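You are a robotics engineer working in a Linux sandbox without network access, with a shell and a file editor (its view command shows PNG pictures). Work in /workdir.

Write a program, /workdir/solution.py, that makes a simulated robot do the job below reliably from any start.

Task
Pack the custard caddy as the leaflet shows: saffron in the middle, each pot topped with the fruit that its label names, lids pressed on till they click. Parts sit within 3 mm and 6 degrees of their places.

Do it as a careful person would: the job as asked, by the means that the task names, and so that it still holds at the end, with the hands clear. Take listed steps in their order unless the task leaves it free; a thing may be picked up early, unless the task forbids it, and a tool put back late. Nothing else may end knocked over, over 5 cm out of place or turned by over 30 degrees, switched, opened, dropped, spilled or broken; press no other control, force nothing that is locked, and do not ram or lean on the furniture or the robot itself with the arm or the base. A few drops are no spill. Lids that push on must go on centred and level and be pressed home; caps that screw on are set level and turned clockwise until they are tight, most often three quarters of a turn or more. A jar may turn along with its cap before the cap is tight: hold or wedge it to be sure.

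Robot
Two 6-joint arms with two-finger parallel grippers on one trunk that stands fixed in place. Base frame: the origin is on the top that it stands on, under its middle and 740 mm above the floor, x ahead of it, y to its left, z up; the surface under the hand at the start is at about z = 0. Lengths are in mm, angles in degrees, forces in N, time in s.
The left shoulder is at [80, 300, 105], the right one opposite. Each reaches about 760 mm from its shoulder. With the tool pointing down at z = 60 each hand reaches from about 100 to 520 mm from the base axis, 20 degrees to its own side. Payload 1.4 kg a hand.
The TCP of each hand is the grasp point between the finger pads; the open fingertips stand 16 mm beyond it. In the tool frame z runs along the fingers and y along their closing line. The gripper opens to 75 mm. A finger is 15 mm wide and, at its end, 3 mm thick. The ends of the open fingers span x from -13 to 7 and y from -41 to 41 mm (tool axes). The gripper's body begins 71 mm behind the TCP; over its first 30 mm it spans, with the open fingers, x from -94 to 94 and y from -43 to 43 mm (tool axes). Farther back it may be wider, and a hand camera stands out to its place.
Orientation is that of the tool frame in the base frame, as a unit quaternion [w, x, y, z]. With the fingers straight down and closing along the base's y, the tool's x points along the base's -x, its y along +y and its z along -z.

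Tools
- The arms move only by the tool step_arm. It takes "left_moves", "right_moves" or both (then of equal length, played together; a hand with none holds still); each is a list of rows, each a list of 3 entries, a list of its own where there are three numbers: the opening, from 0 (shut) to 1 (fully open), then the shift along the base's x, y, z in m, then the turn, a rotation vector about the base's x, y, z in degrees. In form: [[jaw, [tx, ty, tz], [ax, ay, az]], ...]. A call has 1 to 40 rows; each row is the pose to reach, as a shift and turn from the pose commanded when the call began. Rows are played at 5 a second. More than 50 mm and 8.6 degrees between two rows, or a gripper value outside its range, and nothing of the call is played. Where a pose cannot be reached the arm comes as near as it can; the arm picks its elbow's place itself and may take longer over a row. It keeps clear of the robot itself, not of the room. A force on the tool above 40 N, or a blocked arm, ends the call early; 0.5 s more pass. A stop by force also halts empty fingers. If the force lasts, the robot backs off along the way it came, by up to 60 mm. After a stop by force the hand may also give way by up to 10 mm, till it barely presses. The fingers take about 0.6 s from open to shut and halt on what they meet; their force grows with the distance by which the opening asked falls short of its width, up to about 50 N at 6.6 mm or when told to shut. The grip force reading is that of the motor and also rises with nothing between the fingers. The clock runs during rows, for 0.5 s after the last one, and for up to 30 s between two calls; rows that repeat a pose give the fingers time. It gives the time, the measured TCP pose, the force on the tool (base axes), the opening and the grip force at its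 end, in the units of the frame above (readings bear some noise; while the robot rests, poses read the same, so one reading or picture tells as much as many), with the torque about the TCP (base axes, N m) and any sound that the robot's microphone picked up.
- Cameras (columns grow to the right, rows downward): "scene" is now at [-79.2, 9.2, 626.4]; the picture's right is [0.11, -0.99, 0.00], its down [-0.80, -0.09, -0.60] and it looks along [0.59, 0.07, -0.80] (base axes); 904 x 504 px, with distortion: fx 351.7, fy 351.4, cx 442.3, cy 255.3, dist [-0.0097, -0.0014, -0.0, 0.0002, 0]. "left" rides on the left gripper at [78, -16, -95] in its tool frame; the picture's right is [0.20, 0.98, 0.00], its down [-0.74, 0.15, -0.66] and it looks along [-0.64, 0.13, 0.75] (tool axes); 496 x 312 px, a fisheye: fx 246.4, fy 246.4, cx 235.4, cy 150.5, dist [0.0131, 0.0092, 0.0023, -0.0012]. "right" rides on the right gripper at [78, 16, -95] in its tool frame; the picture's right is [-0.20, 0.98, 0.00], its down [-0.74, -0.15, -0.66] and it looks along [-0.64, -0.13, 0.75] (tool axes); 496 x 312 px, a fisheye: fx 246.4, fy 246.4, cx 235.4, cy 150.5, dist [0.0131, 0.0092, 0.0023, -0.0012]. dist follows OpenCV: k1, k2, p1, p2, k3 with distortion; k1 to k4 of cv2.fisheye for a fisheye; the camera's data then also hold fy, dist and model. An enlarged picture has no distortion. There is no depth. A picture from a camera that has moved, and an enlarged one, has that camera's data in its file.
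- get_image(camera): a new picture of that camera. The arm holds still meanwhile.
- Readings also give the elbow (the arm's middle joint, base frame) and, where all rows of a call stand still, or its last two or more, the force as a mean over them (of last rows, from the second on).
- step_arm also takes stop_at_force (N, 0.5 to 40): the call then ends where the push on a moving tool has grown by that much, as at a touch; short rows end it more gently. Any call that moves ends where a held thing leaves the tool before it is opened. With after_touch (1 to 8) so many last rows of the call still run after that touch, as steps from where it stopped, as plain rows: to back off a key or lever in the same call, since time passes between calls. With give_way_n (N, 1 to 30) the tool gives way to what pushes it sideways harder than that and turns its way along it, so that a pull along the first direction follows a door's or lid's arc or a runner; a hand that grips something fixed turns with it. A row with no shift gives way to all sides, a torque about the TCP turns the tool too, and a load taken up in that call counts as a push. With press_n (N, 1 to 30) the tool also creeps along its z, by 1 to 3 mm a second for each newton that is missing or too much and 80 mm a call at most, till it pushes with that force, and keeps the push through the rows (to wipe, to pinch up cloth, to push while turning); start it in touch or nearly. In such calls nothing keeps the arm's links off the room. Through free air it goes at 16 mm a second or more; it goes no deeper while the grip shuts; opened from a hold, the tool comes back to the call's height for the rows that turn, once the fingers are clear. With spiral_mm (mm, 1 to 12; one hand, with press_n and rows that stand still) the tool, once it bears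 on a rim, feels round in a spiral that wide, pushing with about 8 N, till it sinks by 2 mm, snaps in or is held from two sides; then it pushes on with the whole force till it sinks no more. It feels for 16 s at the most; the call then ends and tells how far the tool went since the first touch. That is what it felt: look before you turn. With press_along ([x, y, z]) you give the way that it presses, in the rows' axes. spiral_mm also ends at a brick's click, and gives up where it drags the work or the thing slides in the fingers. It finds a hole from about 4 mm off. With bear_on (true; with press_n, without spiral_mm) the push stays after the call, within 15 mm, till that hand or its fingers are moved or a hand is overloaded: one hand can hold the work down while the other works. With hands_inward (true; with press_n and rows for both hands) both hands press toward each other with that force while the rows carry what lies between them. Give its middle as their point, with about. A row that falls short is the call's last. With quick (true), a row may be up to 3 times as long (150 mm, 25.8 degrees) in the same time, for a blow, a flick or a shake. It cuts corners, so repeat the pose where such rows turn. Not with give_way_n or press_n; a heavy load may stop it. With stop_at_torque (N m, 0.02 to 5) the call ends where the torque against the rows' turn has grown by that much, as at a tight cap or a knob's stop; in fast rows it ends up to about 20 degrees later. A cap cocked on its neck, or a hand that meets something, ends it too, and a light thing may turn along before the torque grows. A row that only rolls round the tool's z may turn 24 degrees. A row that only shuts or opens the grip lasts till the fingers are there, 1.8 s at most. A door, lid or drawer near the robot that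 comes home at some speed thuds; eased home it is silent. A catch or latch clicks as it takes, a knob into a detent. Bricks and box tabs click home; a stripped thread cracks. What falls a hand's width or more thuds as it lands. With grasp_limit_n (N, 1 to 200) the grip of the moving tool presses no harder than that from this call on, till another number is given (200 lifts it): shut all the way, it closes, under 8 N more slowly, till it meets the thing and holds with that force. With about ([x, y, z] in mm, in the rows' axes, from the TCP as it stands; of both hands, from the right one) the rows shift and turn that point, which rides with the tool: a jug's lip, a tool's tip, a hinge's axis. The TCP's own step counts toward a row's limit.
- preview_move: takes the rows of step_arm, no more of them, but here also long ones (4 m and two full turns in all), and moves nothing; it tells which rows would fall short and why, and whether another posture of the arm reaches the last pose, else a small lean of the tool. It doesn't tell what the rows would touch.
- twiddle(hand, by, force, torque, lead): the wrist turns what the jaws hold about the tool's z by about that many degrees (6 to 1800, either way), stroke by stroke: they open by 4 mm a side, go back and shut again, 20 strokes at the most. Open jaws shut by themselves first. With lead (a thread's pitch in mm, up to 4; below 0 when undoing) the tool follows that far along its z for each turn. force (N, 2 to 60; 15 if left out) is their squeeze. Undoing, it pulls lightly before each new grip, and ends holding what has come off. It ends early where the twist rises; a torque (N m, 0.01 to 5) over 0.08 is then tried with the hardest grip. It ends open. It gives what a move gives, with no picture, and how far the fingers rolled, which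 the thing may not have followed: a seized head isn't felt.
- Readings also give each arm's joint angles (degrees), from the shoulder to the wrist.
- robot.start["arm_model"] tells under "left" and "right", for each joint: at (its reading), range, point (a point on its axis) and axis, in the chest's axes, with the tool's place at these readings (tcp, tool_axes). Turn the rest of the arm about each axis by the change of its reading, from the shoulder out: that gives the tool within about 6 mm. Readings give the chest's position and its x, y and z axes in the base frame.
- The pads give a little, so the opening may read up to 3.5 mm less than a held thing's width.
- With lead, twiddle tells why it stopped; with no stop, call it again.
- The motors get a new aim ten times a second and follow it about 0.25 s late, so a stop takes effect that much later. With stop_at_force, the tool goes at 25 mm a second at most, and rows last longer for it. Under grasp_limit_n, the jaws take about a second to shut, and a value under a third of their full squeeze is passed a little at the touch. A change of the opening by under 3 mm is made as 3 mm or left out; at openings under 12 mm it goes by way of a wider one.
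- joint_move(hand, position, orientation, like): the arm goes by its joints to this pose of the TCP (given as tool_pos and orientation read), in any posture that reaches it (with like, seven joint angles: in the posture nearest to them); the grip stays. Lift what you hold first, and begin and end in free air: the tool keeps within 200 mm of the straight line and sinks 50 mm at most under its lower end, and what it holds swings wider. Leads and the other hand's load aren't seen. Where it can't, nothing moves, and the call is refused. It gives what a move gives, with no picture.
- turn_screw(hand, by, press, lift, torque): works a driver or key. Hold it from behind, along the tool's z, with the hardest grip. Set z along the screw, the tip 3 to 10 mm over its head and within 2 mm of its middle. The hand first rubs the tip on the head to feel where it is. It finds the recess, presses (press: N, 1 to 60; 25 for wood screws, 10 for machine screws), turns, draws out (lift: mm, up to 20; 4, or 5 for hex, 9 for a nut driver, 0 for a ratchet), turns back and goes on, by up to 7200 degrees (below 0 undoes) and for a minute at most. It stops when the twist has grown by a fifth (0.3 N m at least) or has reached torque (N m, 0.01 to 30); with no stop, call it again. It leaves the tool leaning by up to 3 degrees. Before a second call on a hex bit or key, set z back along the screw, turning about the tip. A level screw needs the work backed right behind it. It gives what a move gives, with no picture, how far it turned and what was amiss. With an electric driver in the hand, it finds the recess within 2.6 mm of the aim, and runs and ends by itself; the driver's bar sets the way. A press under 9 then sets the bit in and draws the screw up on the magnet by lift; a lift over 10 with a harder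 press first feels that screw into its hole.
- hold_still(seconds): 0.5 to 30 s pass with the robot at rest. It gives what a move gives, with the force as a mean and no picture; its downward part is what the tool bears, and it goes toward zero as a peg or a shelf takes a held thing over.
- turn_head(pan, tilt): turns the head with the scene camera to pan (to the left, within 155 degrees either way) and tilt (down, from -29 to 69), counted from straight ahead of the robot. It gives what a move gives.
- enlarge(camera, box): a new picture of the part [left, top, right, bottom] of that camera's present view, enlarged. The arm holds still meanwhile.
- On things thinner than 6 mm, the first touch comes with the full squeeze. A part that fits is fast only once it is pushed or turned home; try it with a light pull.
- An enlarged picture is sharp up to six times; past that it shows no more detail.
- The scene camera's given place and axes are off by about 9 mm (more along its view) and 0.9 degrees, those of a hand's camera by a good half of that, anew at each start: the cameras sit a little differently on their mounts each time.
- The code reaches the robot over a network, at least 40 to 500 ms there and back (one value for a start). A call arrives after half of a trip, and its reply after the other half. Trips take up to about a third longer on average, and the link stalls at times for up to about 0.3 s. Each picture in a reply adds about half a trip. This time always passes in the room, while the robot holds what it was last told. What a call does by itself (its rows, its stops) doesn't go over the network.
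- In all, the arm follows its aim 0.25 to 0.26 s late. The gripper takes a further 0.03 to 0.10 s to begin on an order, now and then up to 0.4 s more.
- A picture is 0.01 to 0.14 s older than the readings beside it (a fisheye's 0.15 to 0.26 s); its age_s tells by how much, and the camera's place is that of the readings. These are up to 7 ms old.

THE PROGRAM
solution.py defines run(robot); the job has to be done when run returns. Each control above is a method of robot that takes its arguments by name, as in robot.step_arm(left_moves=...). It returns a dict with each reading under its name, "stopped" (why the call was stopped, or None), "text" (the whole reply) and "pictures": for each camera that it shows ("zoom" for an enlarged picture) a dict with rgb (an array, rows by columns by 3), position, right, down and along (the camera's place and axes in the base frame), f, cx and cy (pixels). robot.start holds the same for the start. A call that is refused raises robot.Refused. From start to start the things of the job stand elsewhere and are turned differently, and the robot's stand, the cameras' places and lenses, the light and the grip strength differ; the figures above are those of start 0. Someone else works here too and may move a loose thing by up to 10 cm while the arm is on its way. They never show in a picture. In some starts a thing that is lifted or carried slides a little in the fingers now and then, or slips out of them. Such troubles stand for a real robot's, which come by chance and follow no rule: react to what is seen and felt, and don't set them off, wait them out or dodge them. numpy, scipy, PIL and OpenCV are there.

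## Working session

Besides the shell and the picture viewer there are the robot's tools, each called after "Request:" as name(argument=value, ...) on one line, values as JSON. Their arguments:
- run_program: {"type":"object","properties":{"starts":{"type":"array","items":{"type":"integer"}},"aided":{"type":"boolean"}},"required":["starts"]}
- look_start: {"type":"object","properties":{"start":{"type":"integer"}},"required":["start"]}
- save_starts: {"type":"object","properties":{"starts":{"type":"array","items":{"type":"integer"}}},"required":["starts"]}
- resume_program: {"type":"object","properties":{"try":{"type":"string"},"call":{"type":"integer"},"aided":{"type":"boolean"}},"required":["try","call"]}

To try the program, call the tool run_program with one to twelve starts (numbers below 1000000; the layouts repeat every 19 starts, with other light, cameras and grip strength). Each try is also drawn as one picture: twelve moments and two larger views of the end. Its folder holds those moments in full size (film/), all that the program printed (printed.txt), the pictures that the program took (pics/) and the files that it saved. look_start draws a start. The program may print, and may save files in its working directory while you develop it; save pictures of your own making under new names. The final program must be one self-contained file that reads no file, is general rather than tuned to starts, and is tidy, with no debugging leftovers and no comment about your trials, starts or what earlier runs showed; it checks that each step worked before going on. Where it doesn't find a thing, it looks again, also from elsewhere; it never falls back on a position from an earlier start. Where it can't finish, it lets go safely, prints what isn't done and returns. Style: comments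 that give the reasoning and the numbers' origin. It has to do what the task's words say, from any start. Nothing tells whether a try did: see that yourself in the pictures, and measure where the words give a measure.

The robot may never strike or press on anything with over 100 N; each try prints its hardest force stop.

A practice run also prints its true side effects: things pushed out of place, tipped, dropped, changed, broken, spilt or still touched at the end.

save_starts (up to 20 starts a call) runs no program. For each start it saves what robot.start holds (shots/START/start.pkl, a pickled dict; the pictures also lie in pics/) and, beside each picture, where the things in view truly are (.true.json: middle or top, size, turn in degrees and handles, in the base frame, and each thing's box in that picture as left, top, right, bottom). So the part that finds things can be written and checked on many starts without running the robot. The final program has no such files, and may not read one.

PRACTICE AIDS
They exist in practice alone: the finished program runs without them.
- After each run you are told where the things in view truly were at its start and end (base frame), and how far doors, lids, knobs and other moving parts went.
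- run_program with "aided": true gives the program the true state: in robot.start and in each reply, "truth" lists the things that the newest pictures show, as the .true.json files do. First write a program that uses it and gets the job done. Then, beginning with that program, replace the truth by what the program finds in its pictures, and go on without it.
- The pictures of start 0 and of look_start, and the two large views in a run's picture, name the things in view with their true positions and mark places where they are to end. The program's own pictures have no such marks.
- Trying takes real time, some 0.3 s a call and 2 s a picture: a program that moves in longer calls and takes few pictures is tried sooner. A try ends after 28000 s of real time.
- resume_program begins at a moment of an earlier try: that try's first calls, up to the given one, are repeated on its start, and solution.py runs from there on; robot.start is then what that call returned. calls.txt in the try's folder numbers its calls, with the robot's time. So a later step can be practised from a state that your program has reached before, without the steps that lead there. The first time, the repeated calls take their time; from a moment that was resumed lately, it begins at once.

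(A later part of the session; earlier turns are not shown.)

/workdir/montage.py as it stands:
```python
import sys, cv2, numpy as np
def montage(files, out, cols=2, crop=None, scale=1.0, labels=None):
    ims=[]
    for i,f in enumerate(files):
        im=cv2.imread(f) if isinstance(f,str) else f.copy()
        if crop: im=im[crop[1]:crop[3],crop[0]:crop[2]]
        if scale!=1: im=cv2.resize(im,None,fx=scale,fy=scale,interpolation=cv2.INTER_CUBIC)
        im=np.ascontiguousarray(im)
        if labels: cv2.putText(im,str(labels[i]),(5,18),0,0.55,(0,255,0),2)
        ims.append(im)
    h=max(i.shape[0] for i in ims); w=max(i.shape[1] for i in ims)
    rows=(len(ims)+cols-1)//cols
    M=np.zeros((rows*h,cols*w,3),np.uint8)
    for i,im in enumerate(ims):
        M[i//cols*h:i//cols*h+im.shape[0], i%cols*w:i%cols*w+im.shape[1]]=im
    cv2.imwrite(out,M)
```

View /workdir/tmp/a.png

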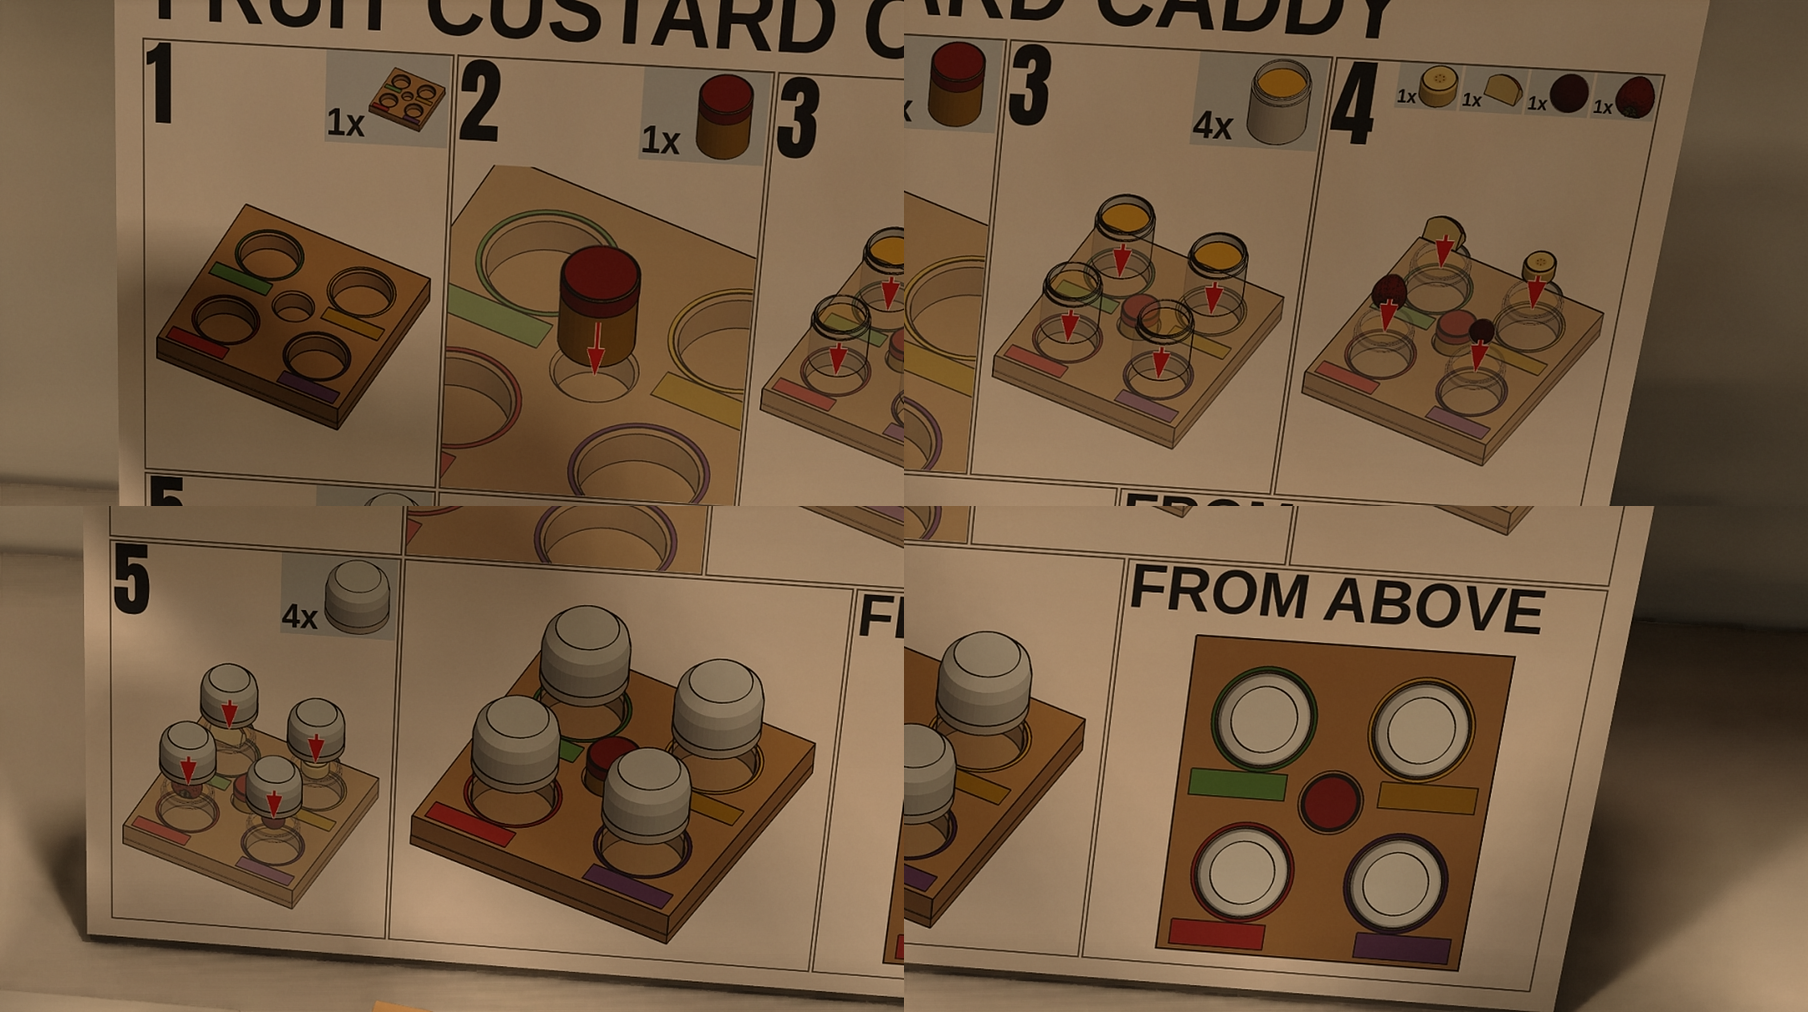

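View /workdir/tmp/b.png

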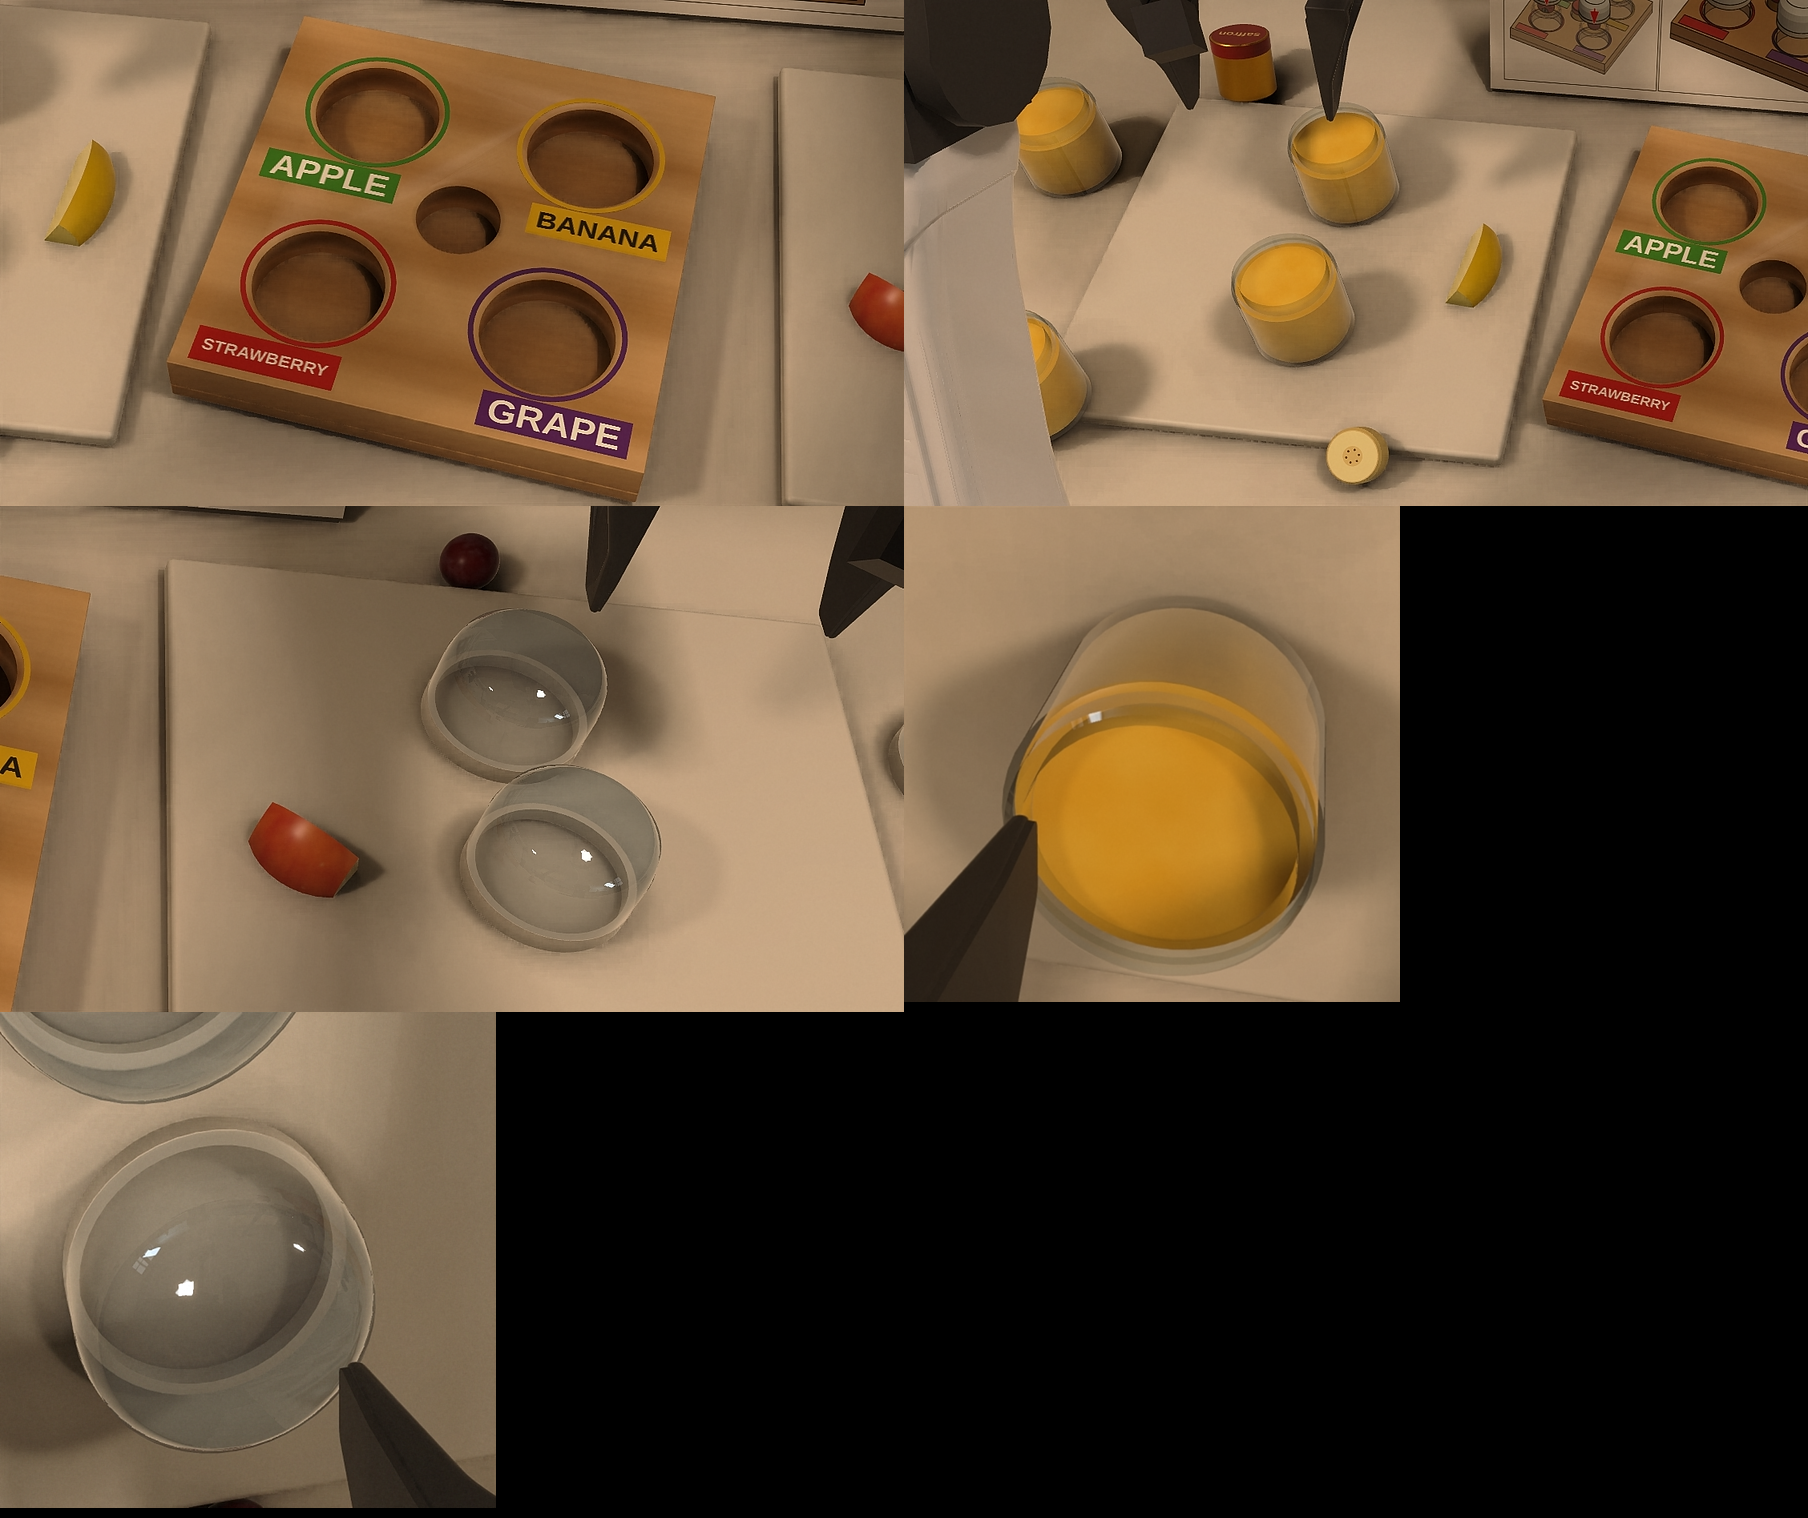

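```bash
cd /workdir; mkdir -p src dev
cat > dev/kin0.py <<'E'
import numpy as np, pickle
from scipy.spatial.transform import Rotation as Rot
d=pickle.load(open('/workdir/shots/0/start.pkl','rb'))
for s in range(0,19,3):
  d=pickle.load(open(f'/workdir/shots/{s}/start.pkl','rb'))
  print(s,d['chest position'],d['head pan, tilt'],d['left_tool_pos'],d['right_tool_pos'],[ (p['position'].round(),p['f'],p['cx'],p['cy'],p['rgb'].shape) for c,p in d['pictures'].items() if c!='right'])
for side in ('left','right'):
    m=d['arm_model'][side]
    P=np.array(m['point']);A=np.array(m['axis']);tcp=np.array(m['tcp']);R=np.array(m['tool_axes']).T
    q=np.array([0,0,0,90,0,90,0.])
    T=np.eye(4)
    for i in range(7):
        if i==2: continue
        print(side,i,(T[:3,:3]@P[i]+T[:3,3]).round(1),(T[:3,:3]@A[i]).round(3))
        r=Rot.from_rotvec(A[i]*np.radians(q[i]-m['at'][i])).as_matrix()
        M=np.eye(4);M[:3,:3]=r;M[:3,3]=P[i]-r@P[i]
        T=T@M
    print((T[:3,:3]@tcp+T[:3,3]).round(1),(T[:3,:3]@R).round(3))
E
python3 dev/kin0.py
```

```text
0 [-0.1, 0.1, 104.8] [6.5, 53.4] [398.7, 296.5, 115.4] [395.3, -296.4, 122.3] [(array([-79.,   9., 626.]), 351.7, 442.3, 255.3, (504, 904, 3)), (array([322., 280., 212.]), 246.4, 235.4, 150.5, (312, 496, 3))]
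3 [0.2, -0.1, 105.1] [1.9, 57.0] [256.9, 478.0, 103.9] [399.5, -295.6, 117.4] [(array([-83.,   3., 621.]), 432.7, 442.3, 255.3, (504, 904, 3)), (array([179., 462., 200.]), 246.4, 235.4, 150.5, (312, 496, 3))]
6 [0.0, 0.3, 105.0] [12.8, 58.9] [395.8, 296.4, 117.1] [398.3, -296.4, 119.3] [(array([-87.,  17., 619.]), 420.9, 442.3, 255.3, (504, 904, 3)), (array([320., 281., 214.]), 246.4, 235.4, 150.5, (312, 496, 3))]
9 [0.1, 0.1, 104.9] [-5.8, 50.5] [395.5, 296.9, 120.0] [395.8, -296.4, 121.8] [(array([-76.,  -8., 631.]), 382.5, 442.3, 255.3, (504, 904, 3)), (array([320., 280., 217.]), 246.4, 235.4, 150.5, (312, 496, 3))]
12 [-0.0, 0.0, 104.9] [13.4, 55.1] [396.4, 296.1, 111.8] [398.6, -296.6, 118.1] [(array([-83.,  18., 624.]), 411.3, 442.3, 255.3, (504, 904, 3)), (array([320., 280., 209.]), 246.4, 235.4, 150.5, (312, 496, 3))]
15 [-0.0, 0.1, 105.1] [7.1, 62.8] [399.2, 296.9, 111.8] [397.9, -296.3, 118.8] [(array([-91.,   9., 614.]), 364.9, 442.3, 255.3, (504, 904, 3)), (array([322., 280., 208.]), 246.4, 235.4, 150.5, (312, 496, 3))]
18 [0.2, 0.0, 104.9] [14.2, 53.3] [397.8, 296.6, 112.3] [397.9, -296.3, 119.2] [(array([-81.,  20., 626.]), 339.0, 442.3, 255.3, (504, 904, 3)), (array([322., 282., 209.]), 246.4, 235.4, 150.5, (312, 496, 3))]
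left 0 [ 60.  300.  -40.9] [ 0.  0. -1.]
left 1 [ 80.  299.9  -0. ] [0. 1. 0.]
left 3 [ 80. 300. 264.] [0. 1. 0.]
left 4 [325. 300. 324.] [0. 1. 0.]
left 5 [399.1 300.  363.5] [-0. -0.  1.]
left 6 [434.4 300.  324. ] [-1.  0.  0.]
[565.4 299.9 280. ] [[-0.  0.  1.]
 [ 0.  1. -0.]
 [-1.  0. -0.]]
right 0 [  60.  -300.   -40.9] [0. 0. 1.]
right 1 [  80.  -299.9    0. ] [0. 1. 0.]
right 3 [  80. -300.  264.] [ 0.  1. -0.]
right 4 [ 324.9 -300.   324.1] [0. 1. 0.]
right 5 [ 398.9 -300.   363.6] [-0. -0. -1.]
right 6 [ 434.3 -300.   324.1] [ 1. -0.  0.]
[ 565.2 -300.1  280.1] [[ 0.  0.  1.]
 [-0.  1. -0.]
 [-1.  0.  0.]]
```

Request:
save_starts(starts=[19,20,23,32,38,51])

```text
shots/19: start.pkl, pics/000_scene.true.json, pics/000_right.true.json, pics/000_left.true.json
shots/20: start.pkl, pics/000_scene.true.json, pics/000_right.true.json, pics/000_left.true.json
shots/23: start.pkl, pics/000_scene.true.json, pics/000_right.true.json, pics/000_left.true.json
shots/32: start.pkl, pics/000_scene.true.json, pics/000_right.true.json, pics/000_left.true.json
shots/38: start.pkl, pics/000_scene.true.json, pics/000_right.true.json, pics/000_left.true.json
shots/51: start.pkl, pics/000_scene.true.json, pics/000_right.true.json, pics/000_left.true.json
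```

Request:
look_start(start=13)

```text
t: 0.0
left_tool_pos: [396.8, 296.5, 118.7]
left_orientation: [-0.011, 0.0, 1.0, -0.002]
left_force: [0.4, -1.1, 0.1]
left_wrist_torque: [0.0, -0.02, -0.04]
left_gripper_width: 75.0
left_finger_force: 0.1
left_joint angles: [0.4, 25.6, 0.0, 74.7, 80.9, 89.7, 0.4]
left_elbow: [194.1, 298.9, 343.1]
right_tool_pos: [397.9, -296.2, 119.7]
right_orientation: [-0.016, 0.001, 1.0, 0.003]
right_force: [0.8, 0.7, -0.5]
right_wrist_torque: [-0.02, 0.03, 0.01]
right_gripper_width: 75.0
right_finger_force: 0.1
right_joint angles: [0.4, 26.5, 0.0, 73.4, 81.9, 89.5, 0.4]
right_elbow: [197.8, -299.0, 340.9]
chest position: [0.0, -0.1, 105.0]
chest axes: [[1.0, 0.0, 0.0], [0.0, 1.0, 0.0], [0.0, 0.0, 1.0]]
head pan, tilt: [8.7, 59.3]
pictures: runs/004_start13/pics/000_scene.png, runs/004_start13/pics/000_right.png, runs/004_start13/pics/000_left.png
```

```bash
cd /workdir; python3 - <<'E'
import json
for a,b in ((0,19),(0,38),(1,20),(4,23),(13,32),(13,51)):
    A=json.load(open(f'shots/{a}/pics/000_scene.true.json'))['things'];B=json.load(open(f'shots/{b}/pics/000_scene.true.json'))['things']
    print(a,b,[(t['name'][:9],t['centre'],t['tilt']) for t in B[:3]], sum(any(t['centre']==u['centre'] for u in A) for t in B),len(B))
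E
python3 -c "
from montage import *
montage([f'shots/{i}/pics/000_{c}.png' for i in (13,32,4,23) for c in ('left','right')], 'tmp/a.png', cols=4)
"
```

```text
0 19 [('custard c', [363.0, 12.0, 15.0], 0), ('saffron t', [507.0, 365.0, 24.0], 20), ('custard p', [252.0, 399.0, 37.0], 0)] 16 16
0 38 [('custard c', [363.0, 12.0, 15.0], 0), ('saffron t', [507.0, 365.0, 24.0], 20), ('custard p', [252.0, 399.0, 37.0], 0)] 16 16
1 20 [('custard c', [317.0, -100.0, 15.0], 0), ('saffron t', [234.0, 286.0, 30.0], 0), ('custard p', [177.0, 111.0, 32.0], 14)] 16 16
4 23 [('custard c', [362.0, -56.0, 15.0], 0), ('saffron t', [372.0, 399.0, 20.0], 0), ('custard p', [252.0, 318.0, 37.0], 0)] 16 16
13 32 [('custard c', [334.0, 35.0, 15.0], 0), ('saffron t', [219.0, 225.0, 18.0], 90), ('custard p', [323.0, 462.0, 27.0], 0)] 16 16
13 51 [('custard c', [334.0, 35.0, 15.0], 0), ('saffron t', [219.0, 225.0, 18.0], 90), ('custard p', [323.0, 462.0, 27.0], 0)] 16 16
```

View /workdir/tmp/a.png

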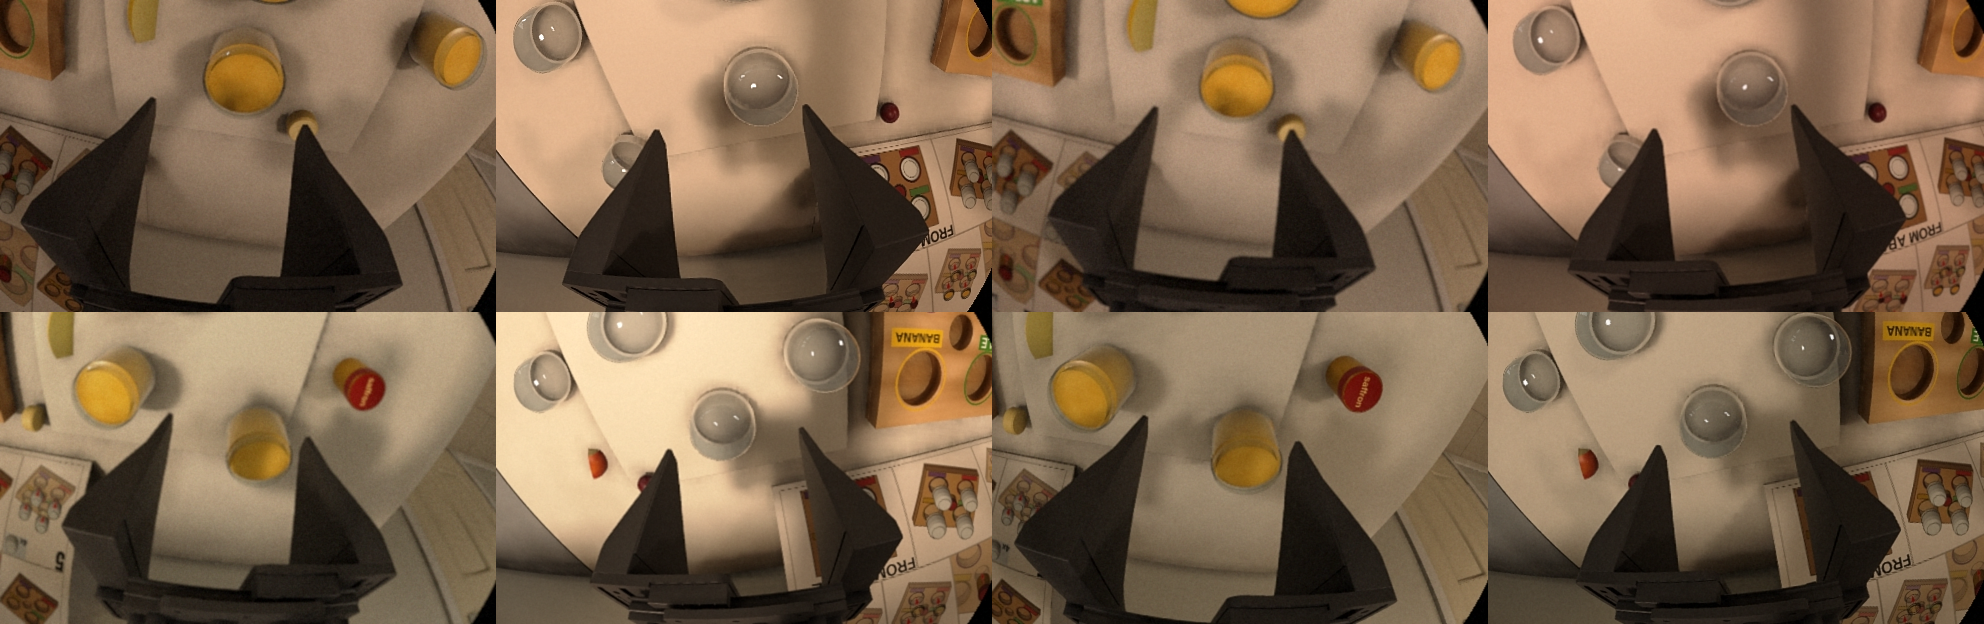

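```bash
cd /workdir; cat > dev/lib0.py <<'E'
"""exploration helpers"""
import numpy as np, cv2, pickle, json, time
from scipy.spatial.transform import Rotation as Rot
def rv(v): return Rot.from_rotvec(np.asarray(v,float)).as_matrix()
def logR(R): return Rot.from_matrix(R).as_rotvec()
def T_(R,p):
    T=np.eye(4);T[:3,:3]=R;T[:3,3]=p;return T
def inv(T): return T_(T[:3,:3].T,-T[:3,:3].T@T[:3,3])
def quatR(q): return Rot.from_quat([q[1],q[2],q[3],q[0]]).as_matrix()
DOWN=np.diag([-1.,1,-1])
def tool(p,az=0,lean=0,roll=0):
    """fingers down, leaning outward by lean toward azimuth az, rolled about own z"""
    return T_(rv([0,0,np.radians(az)])@rv([0,-np.radians(lean),0])@DOWN@rv([0,0,np.radians(roll)]),p)
def read(r,s): return T_(quatR(r[s+'_orientation']),r[s+'_tool_pos'])
BASE={'left':np.array([60,300.]),'right':np.array([60,-300.])}
def az_of(s,p): return np.degrees(np.arctan2(p[1]-BASE[s][1],p[0]-BASE[s][0]))
class Cam:
    def __init__(s,d,shape=None):
        s.T=T_(np.c_[d['right'],d['down'],d['along']],d['position'])
        u,_,vt=np.linalg.svd(s.T[:3,:3]);s.T[:3,:3]=u@vt
        s.f=d['f'];s.fy=d.get('fy',s.f);s.cx=d['cx'];s.cy=d['cy'];s.model=d.get('model');s.dist=np.array(d.get('dist',[0]*5),float)
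        s.rgb=d.get('rgb')
    def pix(s,P):
        P=np.asarray(P,float);x=P[...,0];y=P[...,1];z=P[...,2]
        if s.model=='fisheye':
            r=np.hypot(x,y)+1e-12;t=np.arctan2(r,z);k=s.dist;t2=t*t
            g=t*(1+t2*(k[0]+t2*(k[1]+t2*(k[2]+t2*k[3]))))/r;a=x*g;b=y*g
        else:
            a=x/z;b=y/z
            if s.model:
                k=s.dist;r2=a*a+b*b;g=1+r2*(k[0]+r2*(k[1]+r2*k[4]))
                a,b=a*g+2*k[2]*a*b+k[3]*(r2+2*a*a),b*g+k[2]*(r2+2*b*b)+2*k[3]*a*b
        return np.stack([s.cx+s.f*a,s.cy+s.fy*b],-1)
    def proj(s,P,T=None):
        T=s.T if T is None else T
        return s.pix((np.asarray(P,float)-T[:3,3])@T[:3,:3])
    def rayc(s,uv):
        uv=np.asarray(uv,float);a=(uv[...,0]-s.cx)/s.f;b=(uv[...,1]-s.cy)/s.fy
        if s.model=='fisheye':
            d=np.hypot(a,b)+1e-12;t=d.copy();k=s.dist
            for _ in range(8): t2=t*t;t=d/(1+t2*(k[0]+t2*(k[1]+t2*(k[2]+t2*k[3]))))
            return np.stack([np.sin(t)*a/d,np.sin(t)*b/d,np.cos(t)],-1)
        v=np.stack([a,b,np.ones_like(a)],-1)
        if s.model:
            for _ in range(8):
                e=uv-s.pix(v);v[...,0]+=e[...,0]/s.f;v[...,1]+=e[...,1]/s.fy
        return v/np.linalg.norm(v,axis=-1,keepdims=True)
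    def hit(s,uv,z,T=None):
        T=s.T if T is None else T
        d=s.rayc(uv)@T[:3,:3].T
        return T[:3,3]+d*((z-T[2,3])/d[...,2:3])
def loadcam(png):
    d=json.load(open(png[:-4]+'.json'));d['rgb']=cv2.imread(png)[...,::-1];return Cam(d)
class Bot:
    def __init__(s,robot):
        s.robot=robot;s.r=robot.start;s.jaw={'left':1,'right':1};s.log=[]
        s.cmd={h:read(s.r,h) for h in s.jaw}
    def rows(s,h,T,step=40,ang=7,jaw=None,hold=0):
        C=s.cmd[h];d=T[:3,3]-C[:3,3];w=logR(T[:3,:3]@C[:3,:3].T)
        n=max(1,int(np.ceil(max(np.linalg.norm(d)/step,np.degrees(np.linalg.norm(w))/ang))))
        if jaw is not None: s.jaw[h]=jaw
        return [[float(s.jaw[h]),list(d*k/1000),list(np.degrees(w)*k)] for k in list(np.arange(1,n+1)/n)+[1]*hold]
    def go(s,h,T,step=40,ang=7,jaw=None,hold=0,**kw):
        s.r=s.robot.step_arm(**{h+'_moves':s.rows(h,T,step,ang,jaw,hold)},**kw);s.cmd[h]=T.copy()
        s.log.append(('go',h,T.copy(),{k:v for k,v in s.r.items() if k!='pictures'}))
        if s.r['stopped']: print('STOP',s.r['stopped'])
        return s.r
    def err(s,h,T):
        A=read(s.r,h);return (A[:3,3]-T[:3,3]).round(1),np.degrees(logR(A[:3,:3]@T[:3,:3].T)).round(1)
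    def pic(s,cam,box=None,tag=None):
        r=s.robot.get_image(camera=cam) if box is None else s.robot.enlarge(camera=cam,box=[float(b) for b in box])
        p=r['pictures'][cam if box is None else 'zoom']
        s.log.append(('pic',cam,box,tag,p,{k:v for k,v in s.r.items() if k!='pictures'},r.get('truth')))
        return Cam(p)
    def save(s): pickle.dump((s.robot.start,s.log),open('log.pkl','wb'))
E
python3 - <<'E'
import sys;sys.path.insert(0,'/workdir/dev')
from lib0 import *
c=loadcam('/workdir/shots/0/pics/000_scene.png')
print(c.hit(np.array([[390,198],[565,212],[52,428],[880,504],[730,168]]),0).round())
for z in (200,250,300): print(c.hit(np.array([[387,59],[591,69]]),z).round())
E
cat > solution.py <<'E'
import sys;sys.path.insert(0,'/workdir/dev')
from lib0 import *
def run(robot):
    b=Bot(robot);t0=time.time()
    sc=Cam(robot.start['pictures']['scene'])
    def gz(h,half=55):
        u=sc.proj(read(b.r,h)[:3,3]+[0,0,50]);b.pic('scene',[u[0]-half*1.8,u[1]-half,u[0]+half*1.8,u[1]+half],'grip')
    b.go('left',tool([380,280,170],0,15))
    for roll,lean,jaw in ((0,10,1),(90,10,1),(90,10,0),(-90,10,1)):
        T=tool([300,90,170],az_of('left',[300,90]),lean,roll)
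        b.go('left',T,jaw=jaw,hold=2);print(b.err('left',T),b.r['left_joint angles'],b.r['left_gripper_width'],b.r['left_force'])
        gz('left')
    T=tool([300,90,170],az_of('left',[300,90]),10,0);b.go('left',T,jaw=1)
    print('time',time.time()-t0)
    # small steps
    for ax in range(3):
        for d in (1,1,1,1,1,1,-1,-1,-1,-1,-1,-1):
            T=T.copy();T[ax,3]+=d;b.go('left',T);print(ax,d,(read(b.r,'left')[:3,3]-[300,90,170]).round(1),b.err('left',T),b.r['left_force'])
    print('time',time.time()-t0)
    r=b.robot.get_image(camera='left');print(list(r))
    for box in ([0,0,496,312],[80,0,392,312],[130,30,330,230],[200,100,260,160]):
        c=b.pic('left',box);print(box,c.f,c.cx,c.cy,c.rgb.shape)
    for box in ([0,0,904,504],[200,100,700,400]):
        c=b.pic('scene',box);print(box,c.f,c.cx,c.cy,c.rgb.shape)
    print('time',time.time()-t0)
    b.save()
E
```

```text
[[ 547.  213.    0.]
 [ 548. -221.    0.]
 [ -42.  661.    0.]
 [  -0. -634.    0.]
 [ 769. -689.    0.]]
[[ 850.  259.  200.]
 [ 856. -260.  200.]]
[[ 741.  230.  250.]
 [ 747. -228.  250.]]
[[ 632.  201.  300.]
 [ 637. -197.  300.]]
```

Request:
run_program(starts=[0])

```text
start 0: the program ran to its end; ended at 50 s after 53 calls; force stops 0; side effects: none; picture: runs/005_start0/film.png
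truly, at the start (base frame, mm): custard caddy middle [363.0, 12.0, 15.0], turned -98.0 degrees; saffron tin middle [507.0, 365.0, 24.0], turned 95.0 degrees; custard pot middle [252.0, 399.0, 37.0], turned -126.0 degrees; custard pot middle [318.0, 271.0, 37.0], turned 90.0 degrees; custard pot middle [428.0, 454.0, 27.0], turned 8.0 degrees; custard pot middle [418.0, 271.0, 37.0], turned 90.0 degrees; ripe strawberry middle [203.0, -130.0, 14.0], turned 112.0 degrees; seedless grape middle [500.0, -259.0, 11.0], turned -29.0 degrees; apple piece middle [344.0, -179.0, 21.0], turned 54.0 degrees; banana slice middle [239.0, 218.0, 14.0], turned 165.0 degrees; dome lid middle [345.0, -267.0, 32.0], turned -3.0 degrees; dome lid middle [298.0, -455.0, 22.0], turned 41.0 degrees; dome lid middle [418.0, -261.0, 32.0], turned 89.0 degrees; dome lid middle [420.0, -441.0, 22.0], turned 89.0 degrees; pot board middle [368.0, 275.0, 5.0], turned -90.0 degrees; lid board middle [368.0, -264.0, 5.0], turned -91.0 degrees
truly, at the end (base frame, mm): custard caddy middle [363.0, 12.0, 15.0], turned -98.0 degrees; saffron tin middle [507.0, 365.0, 24.0], turned 95.0 degrees; custard pot middle [252.0, 399.0, 37.0], turned -126.0 degrees; custard pot middle [318.0, 271.0, 37.0], turned 90.0 degrees; custard pot middle [428.0, 454.0, 27.0], turned 8.0 degrees; custard pot middle [418.0, 271.0, 37.0], turned 90.0 degrees; ripe strawberry middle [203.0, -130.0, 14.0], turned 112.0 degrees; seedless grape middle [500.0, -259.0, 11.0], turned -29.0 degrees; apple piece middle [344.0, -179.0, 21.0], turned 54.0 degrees; banana slice middle [239.0, 218.0, 14.0], turned 165.0 degrees; dome lid middle [345.0, -267.0, 32.0], turned -3.0 degrees; dome lid middle [298.0, -455.0, 22.0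], turned 41.0 degrees; dome lid middle [418.0, -261.0, 32.0], turned 89.0 degrees; dome lid middle [420.0, -441.0, 22.0], turned 89.0 degrees; lid board middle [368.0, -264.0, 5.0], turned -91.0 degrees; lemon wedge middle [368.0, 183.0, 20.0], turned 175.0 degrees
0.8, -0.5, 1.0]
1 1 [2.1 0.2 0.1] (array([ 2.1, -1.8,  0.1]), array([ 0. , -0.1,  0.2])) [0.6, -0.9, -0.4]
1 1 [ 1.   1.9 -0.9] (array([ 1. , -1.1, -0.9]), array([0.2, 0.1, 0.2])) [0.9, -0.4, 1.2]
1 1 [ 0.5  2.9 -1. ] (array([ 0.5, -1.1, -1. ]), array([0.2, 0.1, 0.3])) [0.4, -0.3, 2.3]
1 1 [-0.2  4.  -1.1] (array([-0.2, -1. , -1.1]), array([0.4, 0.2, 0.3])) [0.3, -0.3, 0.5]
1 1 [-0.8  4.2 -0.7] (array([-0.8, -1.8, -0.7]), array([0.3, 0.1, 0.1])) [2.9, -2.5, 3.5]
1 -1 [-0.5  4.6 -1. ] (array([-0.5, -0.4, -1. ]), array([0.3, 0.2, 0.1])) [-0.9, -0.2, -1.3]
1 -1 [-0.5  4.1 -1. ] (array([-0.5,  0.1, -1. ]), array([0.2, 0.1, 0.1])) [-0.5, 0.0, 0.5]
1 -1 [-0.4  3.7 -0.7] (array([-0.4,  0.7, -0.7]), array([0.2, 0.1, 0.1])) [-0.6, 0.3, -1.7]
1 -1 [-0.4  3.6 -0.7] (array([-0.4,  1.6, -0.7]), array([0.2, 0.1, 0.1])) [-0.5, 0.7, -0.7]
1 -1 [-0.3  2.4 -0.5] (array([-0.3,  1.4, -0.5]), array([0.2, 0.1, 0.1])) [0.0, -0.3, -1.2]
1 -1 [1.4 0.  0.6] (array([1.4, 0. , 0.6]), array([ 0. , -0.2,  0.1])) [-2.7, 3.7, -3.0]
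2 1 [ 1.6 -0.1  1.9] (array([ 1.6, -0.1,  0.9]), array([-0.1, -0.2,  0.1])) [-1.6, 0.9, -0.6]
2 1 [1.8 0.7 1.8] (array([ 1.8,  0.7, -0.2]), array([ 0. , -0.2,  0.2])) [-3.3, 2.3, -2.6]
2 1 [0.8 0.3 2.5] (array([ 0.8,  0.3, -0.5]), array([ 0. , -0.2,  0.2])) [-0.4, 1.4, -1.0]
2 1 [1.5 0.6 3.6] (array([ 1.5,  0.6, -0.4]), array([ 0. , -0.2,  0.2])) [-2.7, 2.6, -3.3]
2 1 [1.5 0.1 3.9] (array([ 1.5,  0.1, -1.1]), array([-0.1, -0.2,  0.2])) [-0.4, 0.6, -0.6]
2 1 [1.1 0.  4.3] (array([ 1.1,  0. , -1.7]), array([-0. , -0.3,  0.2])) [-1.1, 0.9, -0.8]
2 -1 [ 1.4 -0.4  4.3] (array([ 1.4, -0.4, -0.7]), array([-0. , -0.3,  0.2])) [0.0, 0.4, -0.3]
2 -1 [ 0.8 -1.   4.7] (array([ 0.8, -1. ,  0.7]), array([-0. , -0.3,  0.2])) [0.5, -0.4, 0.3]
2 -1 [ 0.9 -0.8  4.6] (array([ 0.9, -0.8,  1.6]), array([-0. , -0.3,  0.2])) [-0.8, 1.0, 0.1]
2 -1 [0.8 0.  2.9] (array([0.8, 0. , 0.9]), array([ 0. , -0.1,  0.2])) [0.6, -0.7, 0.1]
2 -1 [0.6 0.1 2.4] (array([0.6, 0.1, 1.4]), array([0.2, 0. , 0.2])) [0.5, -1.0, 0.5]
2 -1 [0.6 0.4 1.4] (array([0.6, 0.4, 1.4]), array([0.1, 0.2, 0.3])) [0.6, 0.0, -0.1]
time 27.521043300628662
['stopped', 'text', 'taken', 'pictures']
[0, 0, 496, 312] 115.7 247.8 247.8 (496, 496, 3)
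[80, 0, 392, 312] 285.6 246.5 236.1 (496, 496, 3)
[130, 30, 330, 230] 531.0 262.9 303.8 (496, 496, 3)
[200, 100, 260, 160] 1850.3 289.3 405.7 (496, 496, 3)
[0, 0, 904, 504] 341.2 442.0 256.5 (506, 904, 3)
[200, 100, 700, 400] 589.0 438.9 262.1 (506, 904, 3)
time 33.02336859703064
```

```bash
cd /workdir; head -24 runs/005_start0/printed.txt; python3 -c "
from montage import *
p='runs/005_start0/pics/'
import glob
f=sorted(glob.glob(p+'*zoom.png'))
ims=[np.clip(255*(cv2.imread(x)/255.)**0.6,0,255).astype(np.uint8) for x in f[:4]]
montage(ims, 'tmp/a.png', cols=2)
montage(f[4:8], 'tmp/b.png', cols=4)
"
```

```text
(array([0.7, 1.8, 2.3]), array([-0. , -0.3,  0.2])) [40.9, 11.5, 0.0, 80.2, 78.2, 90.1, -0.1] 75.0 [-1.1, 1.3, 0.0]
(array([-0.1,  0.5, -0.4]), array([-0. ,  0.1,  0. ])) [49.7, 2.5, 0.0, 92.7, 75.1, 91.4, -81.5] 75.0 [-0.1, 0.1, -0.3]
(array([-0.3,  0.6, -0.3]), array([0. , 0.3, 0.1])) [49.7, 2.5, 0.0, 92.7, 75.1, 91.4, -81.4] 0.0 [-0.7, 0.6, -0.8]
(array([-0.1, -1.4, -0.4]), array([ 0.3,  0.1, -0.1])) [32.8, 2.8, 0.0, 92.3, 75.2, 88.7, 81.6] 75.0 [0.1, 0.5, -1.2]
time 12.069476127624512
0 1 [0.4 0.6 0.3] (array([-0.6,  0.6,  0.3]), array([-0.1, -0. ,  0.5])) [1.0, 0.7, -0.7]
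0 1 [0.8 0.9 0.3] (array([-1.2,  0.9,  0.3]), array([ 0. , -0. ,  0.4])) [-0.4, 0.9, -0.8]
0 1 [1.6 1.2 0.4] (array([-1.4,  1.2,  0.4]), array([-0. , -0.2,  0.3])) [-0.5, 0.8, -1.1]
0 1 [2.6 0.3 0.5] (array([-1.4,  0.3,  0.5]), array([-0. , -0.2,  0.3])) [-1.4, 0.0, -0.9]
0 1 [3.  0.6 0. ] (array([-2. ,  0.6,  0. ]), array([-0. , -0.2,  0.3])) [-0.6, -1.0, -1.4]
0 1 [ 5.3 -0.2  0.3] (array([-0.7, -0.2,  0.3]), array([ 0. , -0.2,  0.2])) [-1.7, 0.7, -0.8]
0 -1 [ 5.2 -0.3  0.5] (array([ 0.2, -0.3,  0.5]), array([ 0. , -0.2,  0.2])) [0.6, -0.4, 0.4]
0 -1 [ 4.9 -0.6  0.5] (array([ 0.9, -0.6,  0.5]), array([-0.1, -0.1,  0.1])) [0.8, -0.3, 1.0]
0 -1 [ 4.4 -0.3 -0.3] (array([ 1.4, -0.3, -0.3]), array([ 0. , -0.2,  0.1])) [1.2, -1.3, 0.1]
0 -1 [ 3.6 -0.7  0.1] (array([ 1.6, -0.7,  0.1]), array([ 0. , -0.2,  0.1])) [-0.1, -0.7, 0.6]
0 -1 [ 2.4  0.  -0.8] (array([ 1.4,  0. , -0.8]), array([0.2, 0. , 0.1])) [2.5, -1.5, 1.8]
0 -1 [ 2.3 -0.1 -0.9] (array([ 2.3, -0.1, -0.9]), array([0.2, 0.1, 0.1])) [1.7, -0.5, 0.0]
1 1 [2.  0.1 0.2] (array([ 2. , -0.9,  0.2]), array([ 0.1, -0.1,  0.1])) [0.8, -0.5, 1.0]
1 1 [2.1 0.2 0.1] (array([ 2.1, -1.8,  0.1]), array([ 0. , -0.1,  0.2])) [0.6, -0.9, -0.4]
1 1 [ 1.   1.9 -0.9] (array([ 1. , -1.1, -0.9]), array([0.2, 0.1, 0.2])) [0.9, -0.4, 1.2]
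1 1 [ 0.5  2.9 -1. ] (array([ 0.5, -1.1, -1. ]), array([0.2, 0.1, 0.3])) [0.4, -0.3, 2.3]
1 1 [-0.2  4.  -1.1] (array([-0.2, -1. , -1.1]), array([0.4, 0.2, 0.3])) [0.3, -0.3, 0.5]
1 1 [-0.8  4.2 -0.7] (array([-0.8, -1.8, -0.7]), array([0.3, 0.1, 0.1])) [2.9, -2.5, 3.5]
1 -1 [-0.5  4.6 -1. ] (array([-0.5, -0.4, -1. ]), array([0.3, 0.2, 0.1])) [-0.9, -0.2, -1.3]
```

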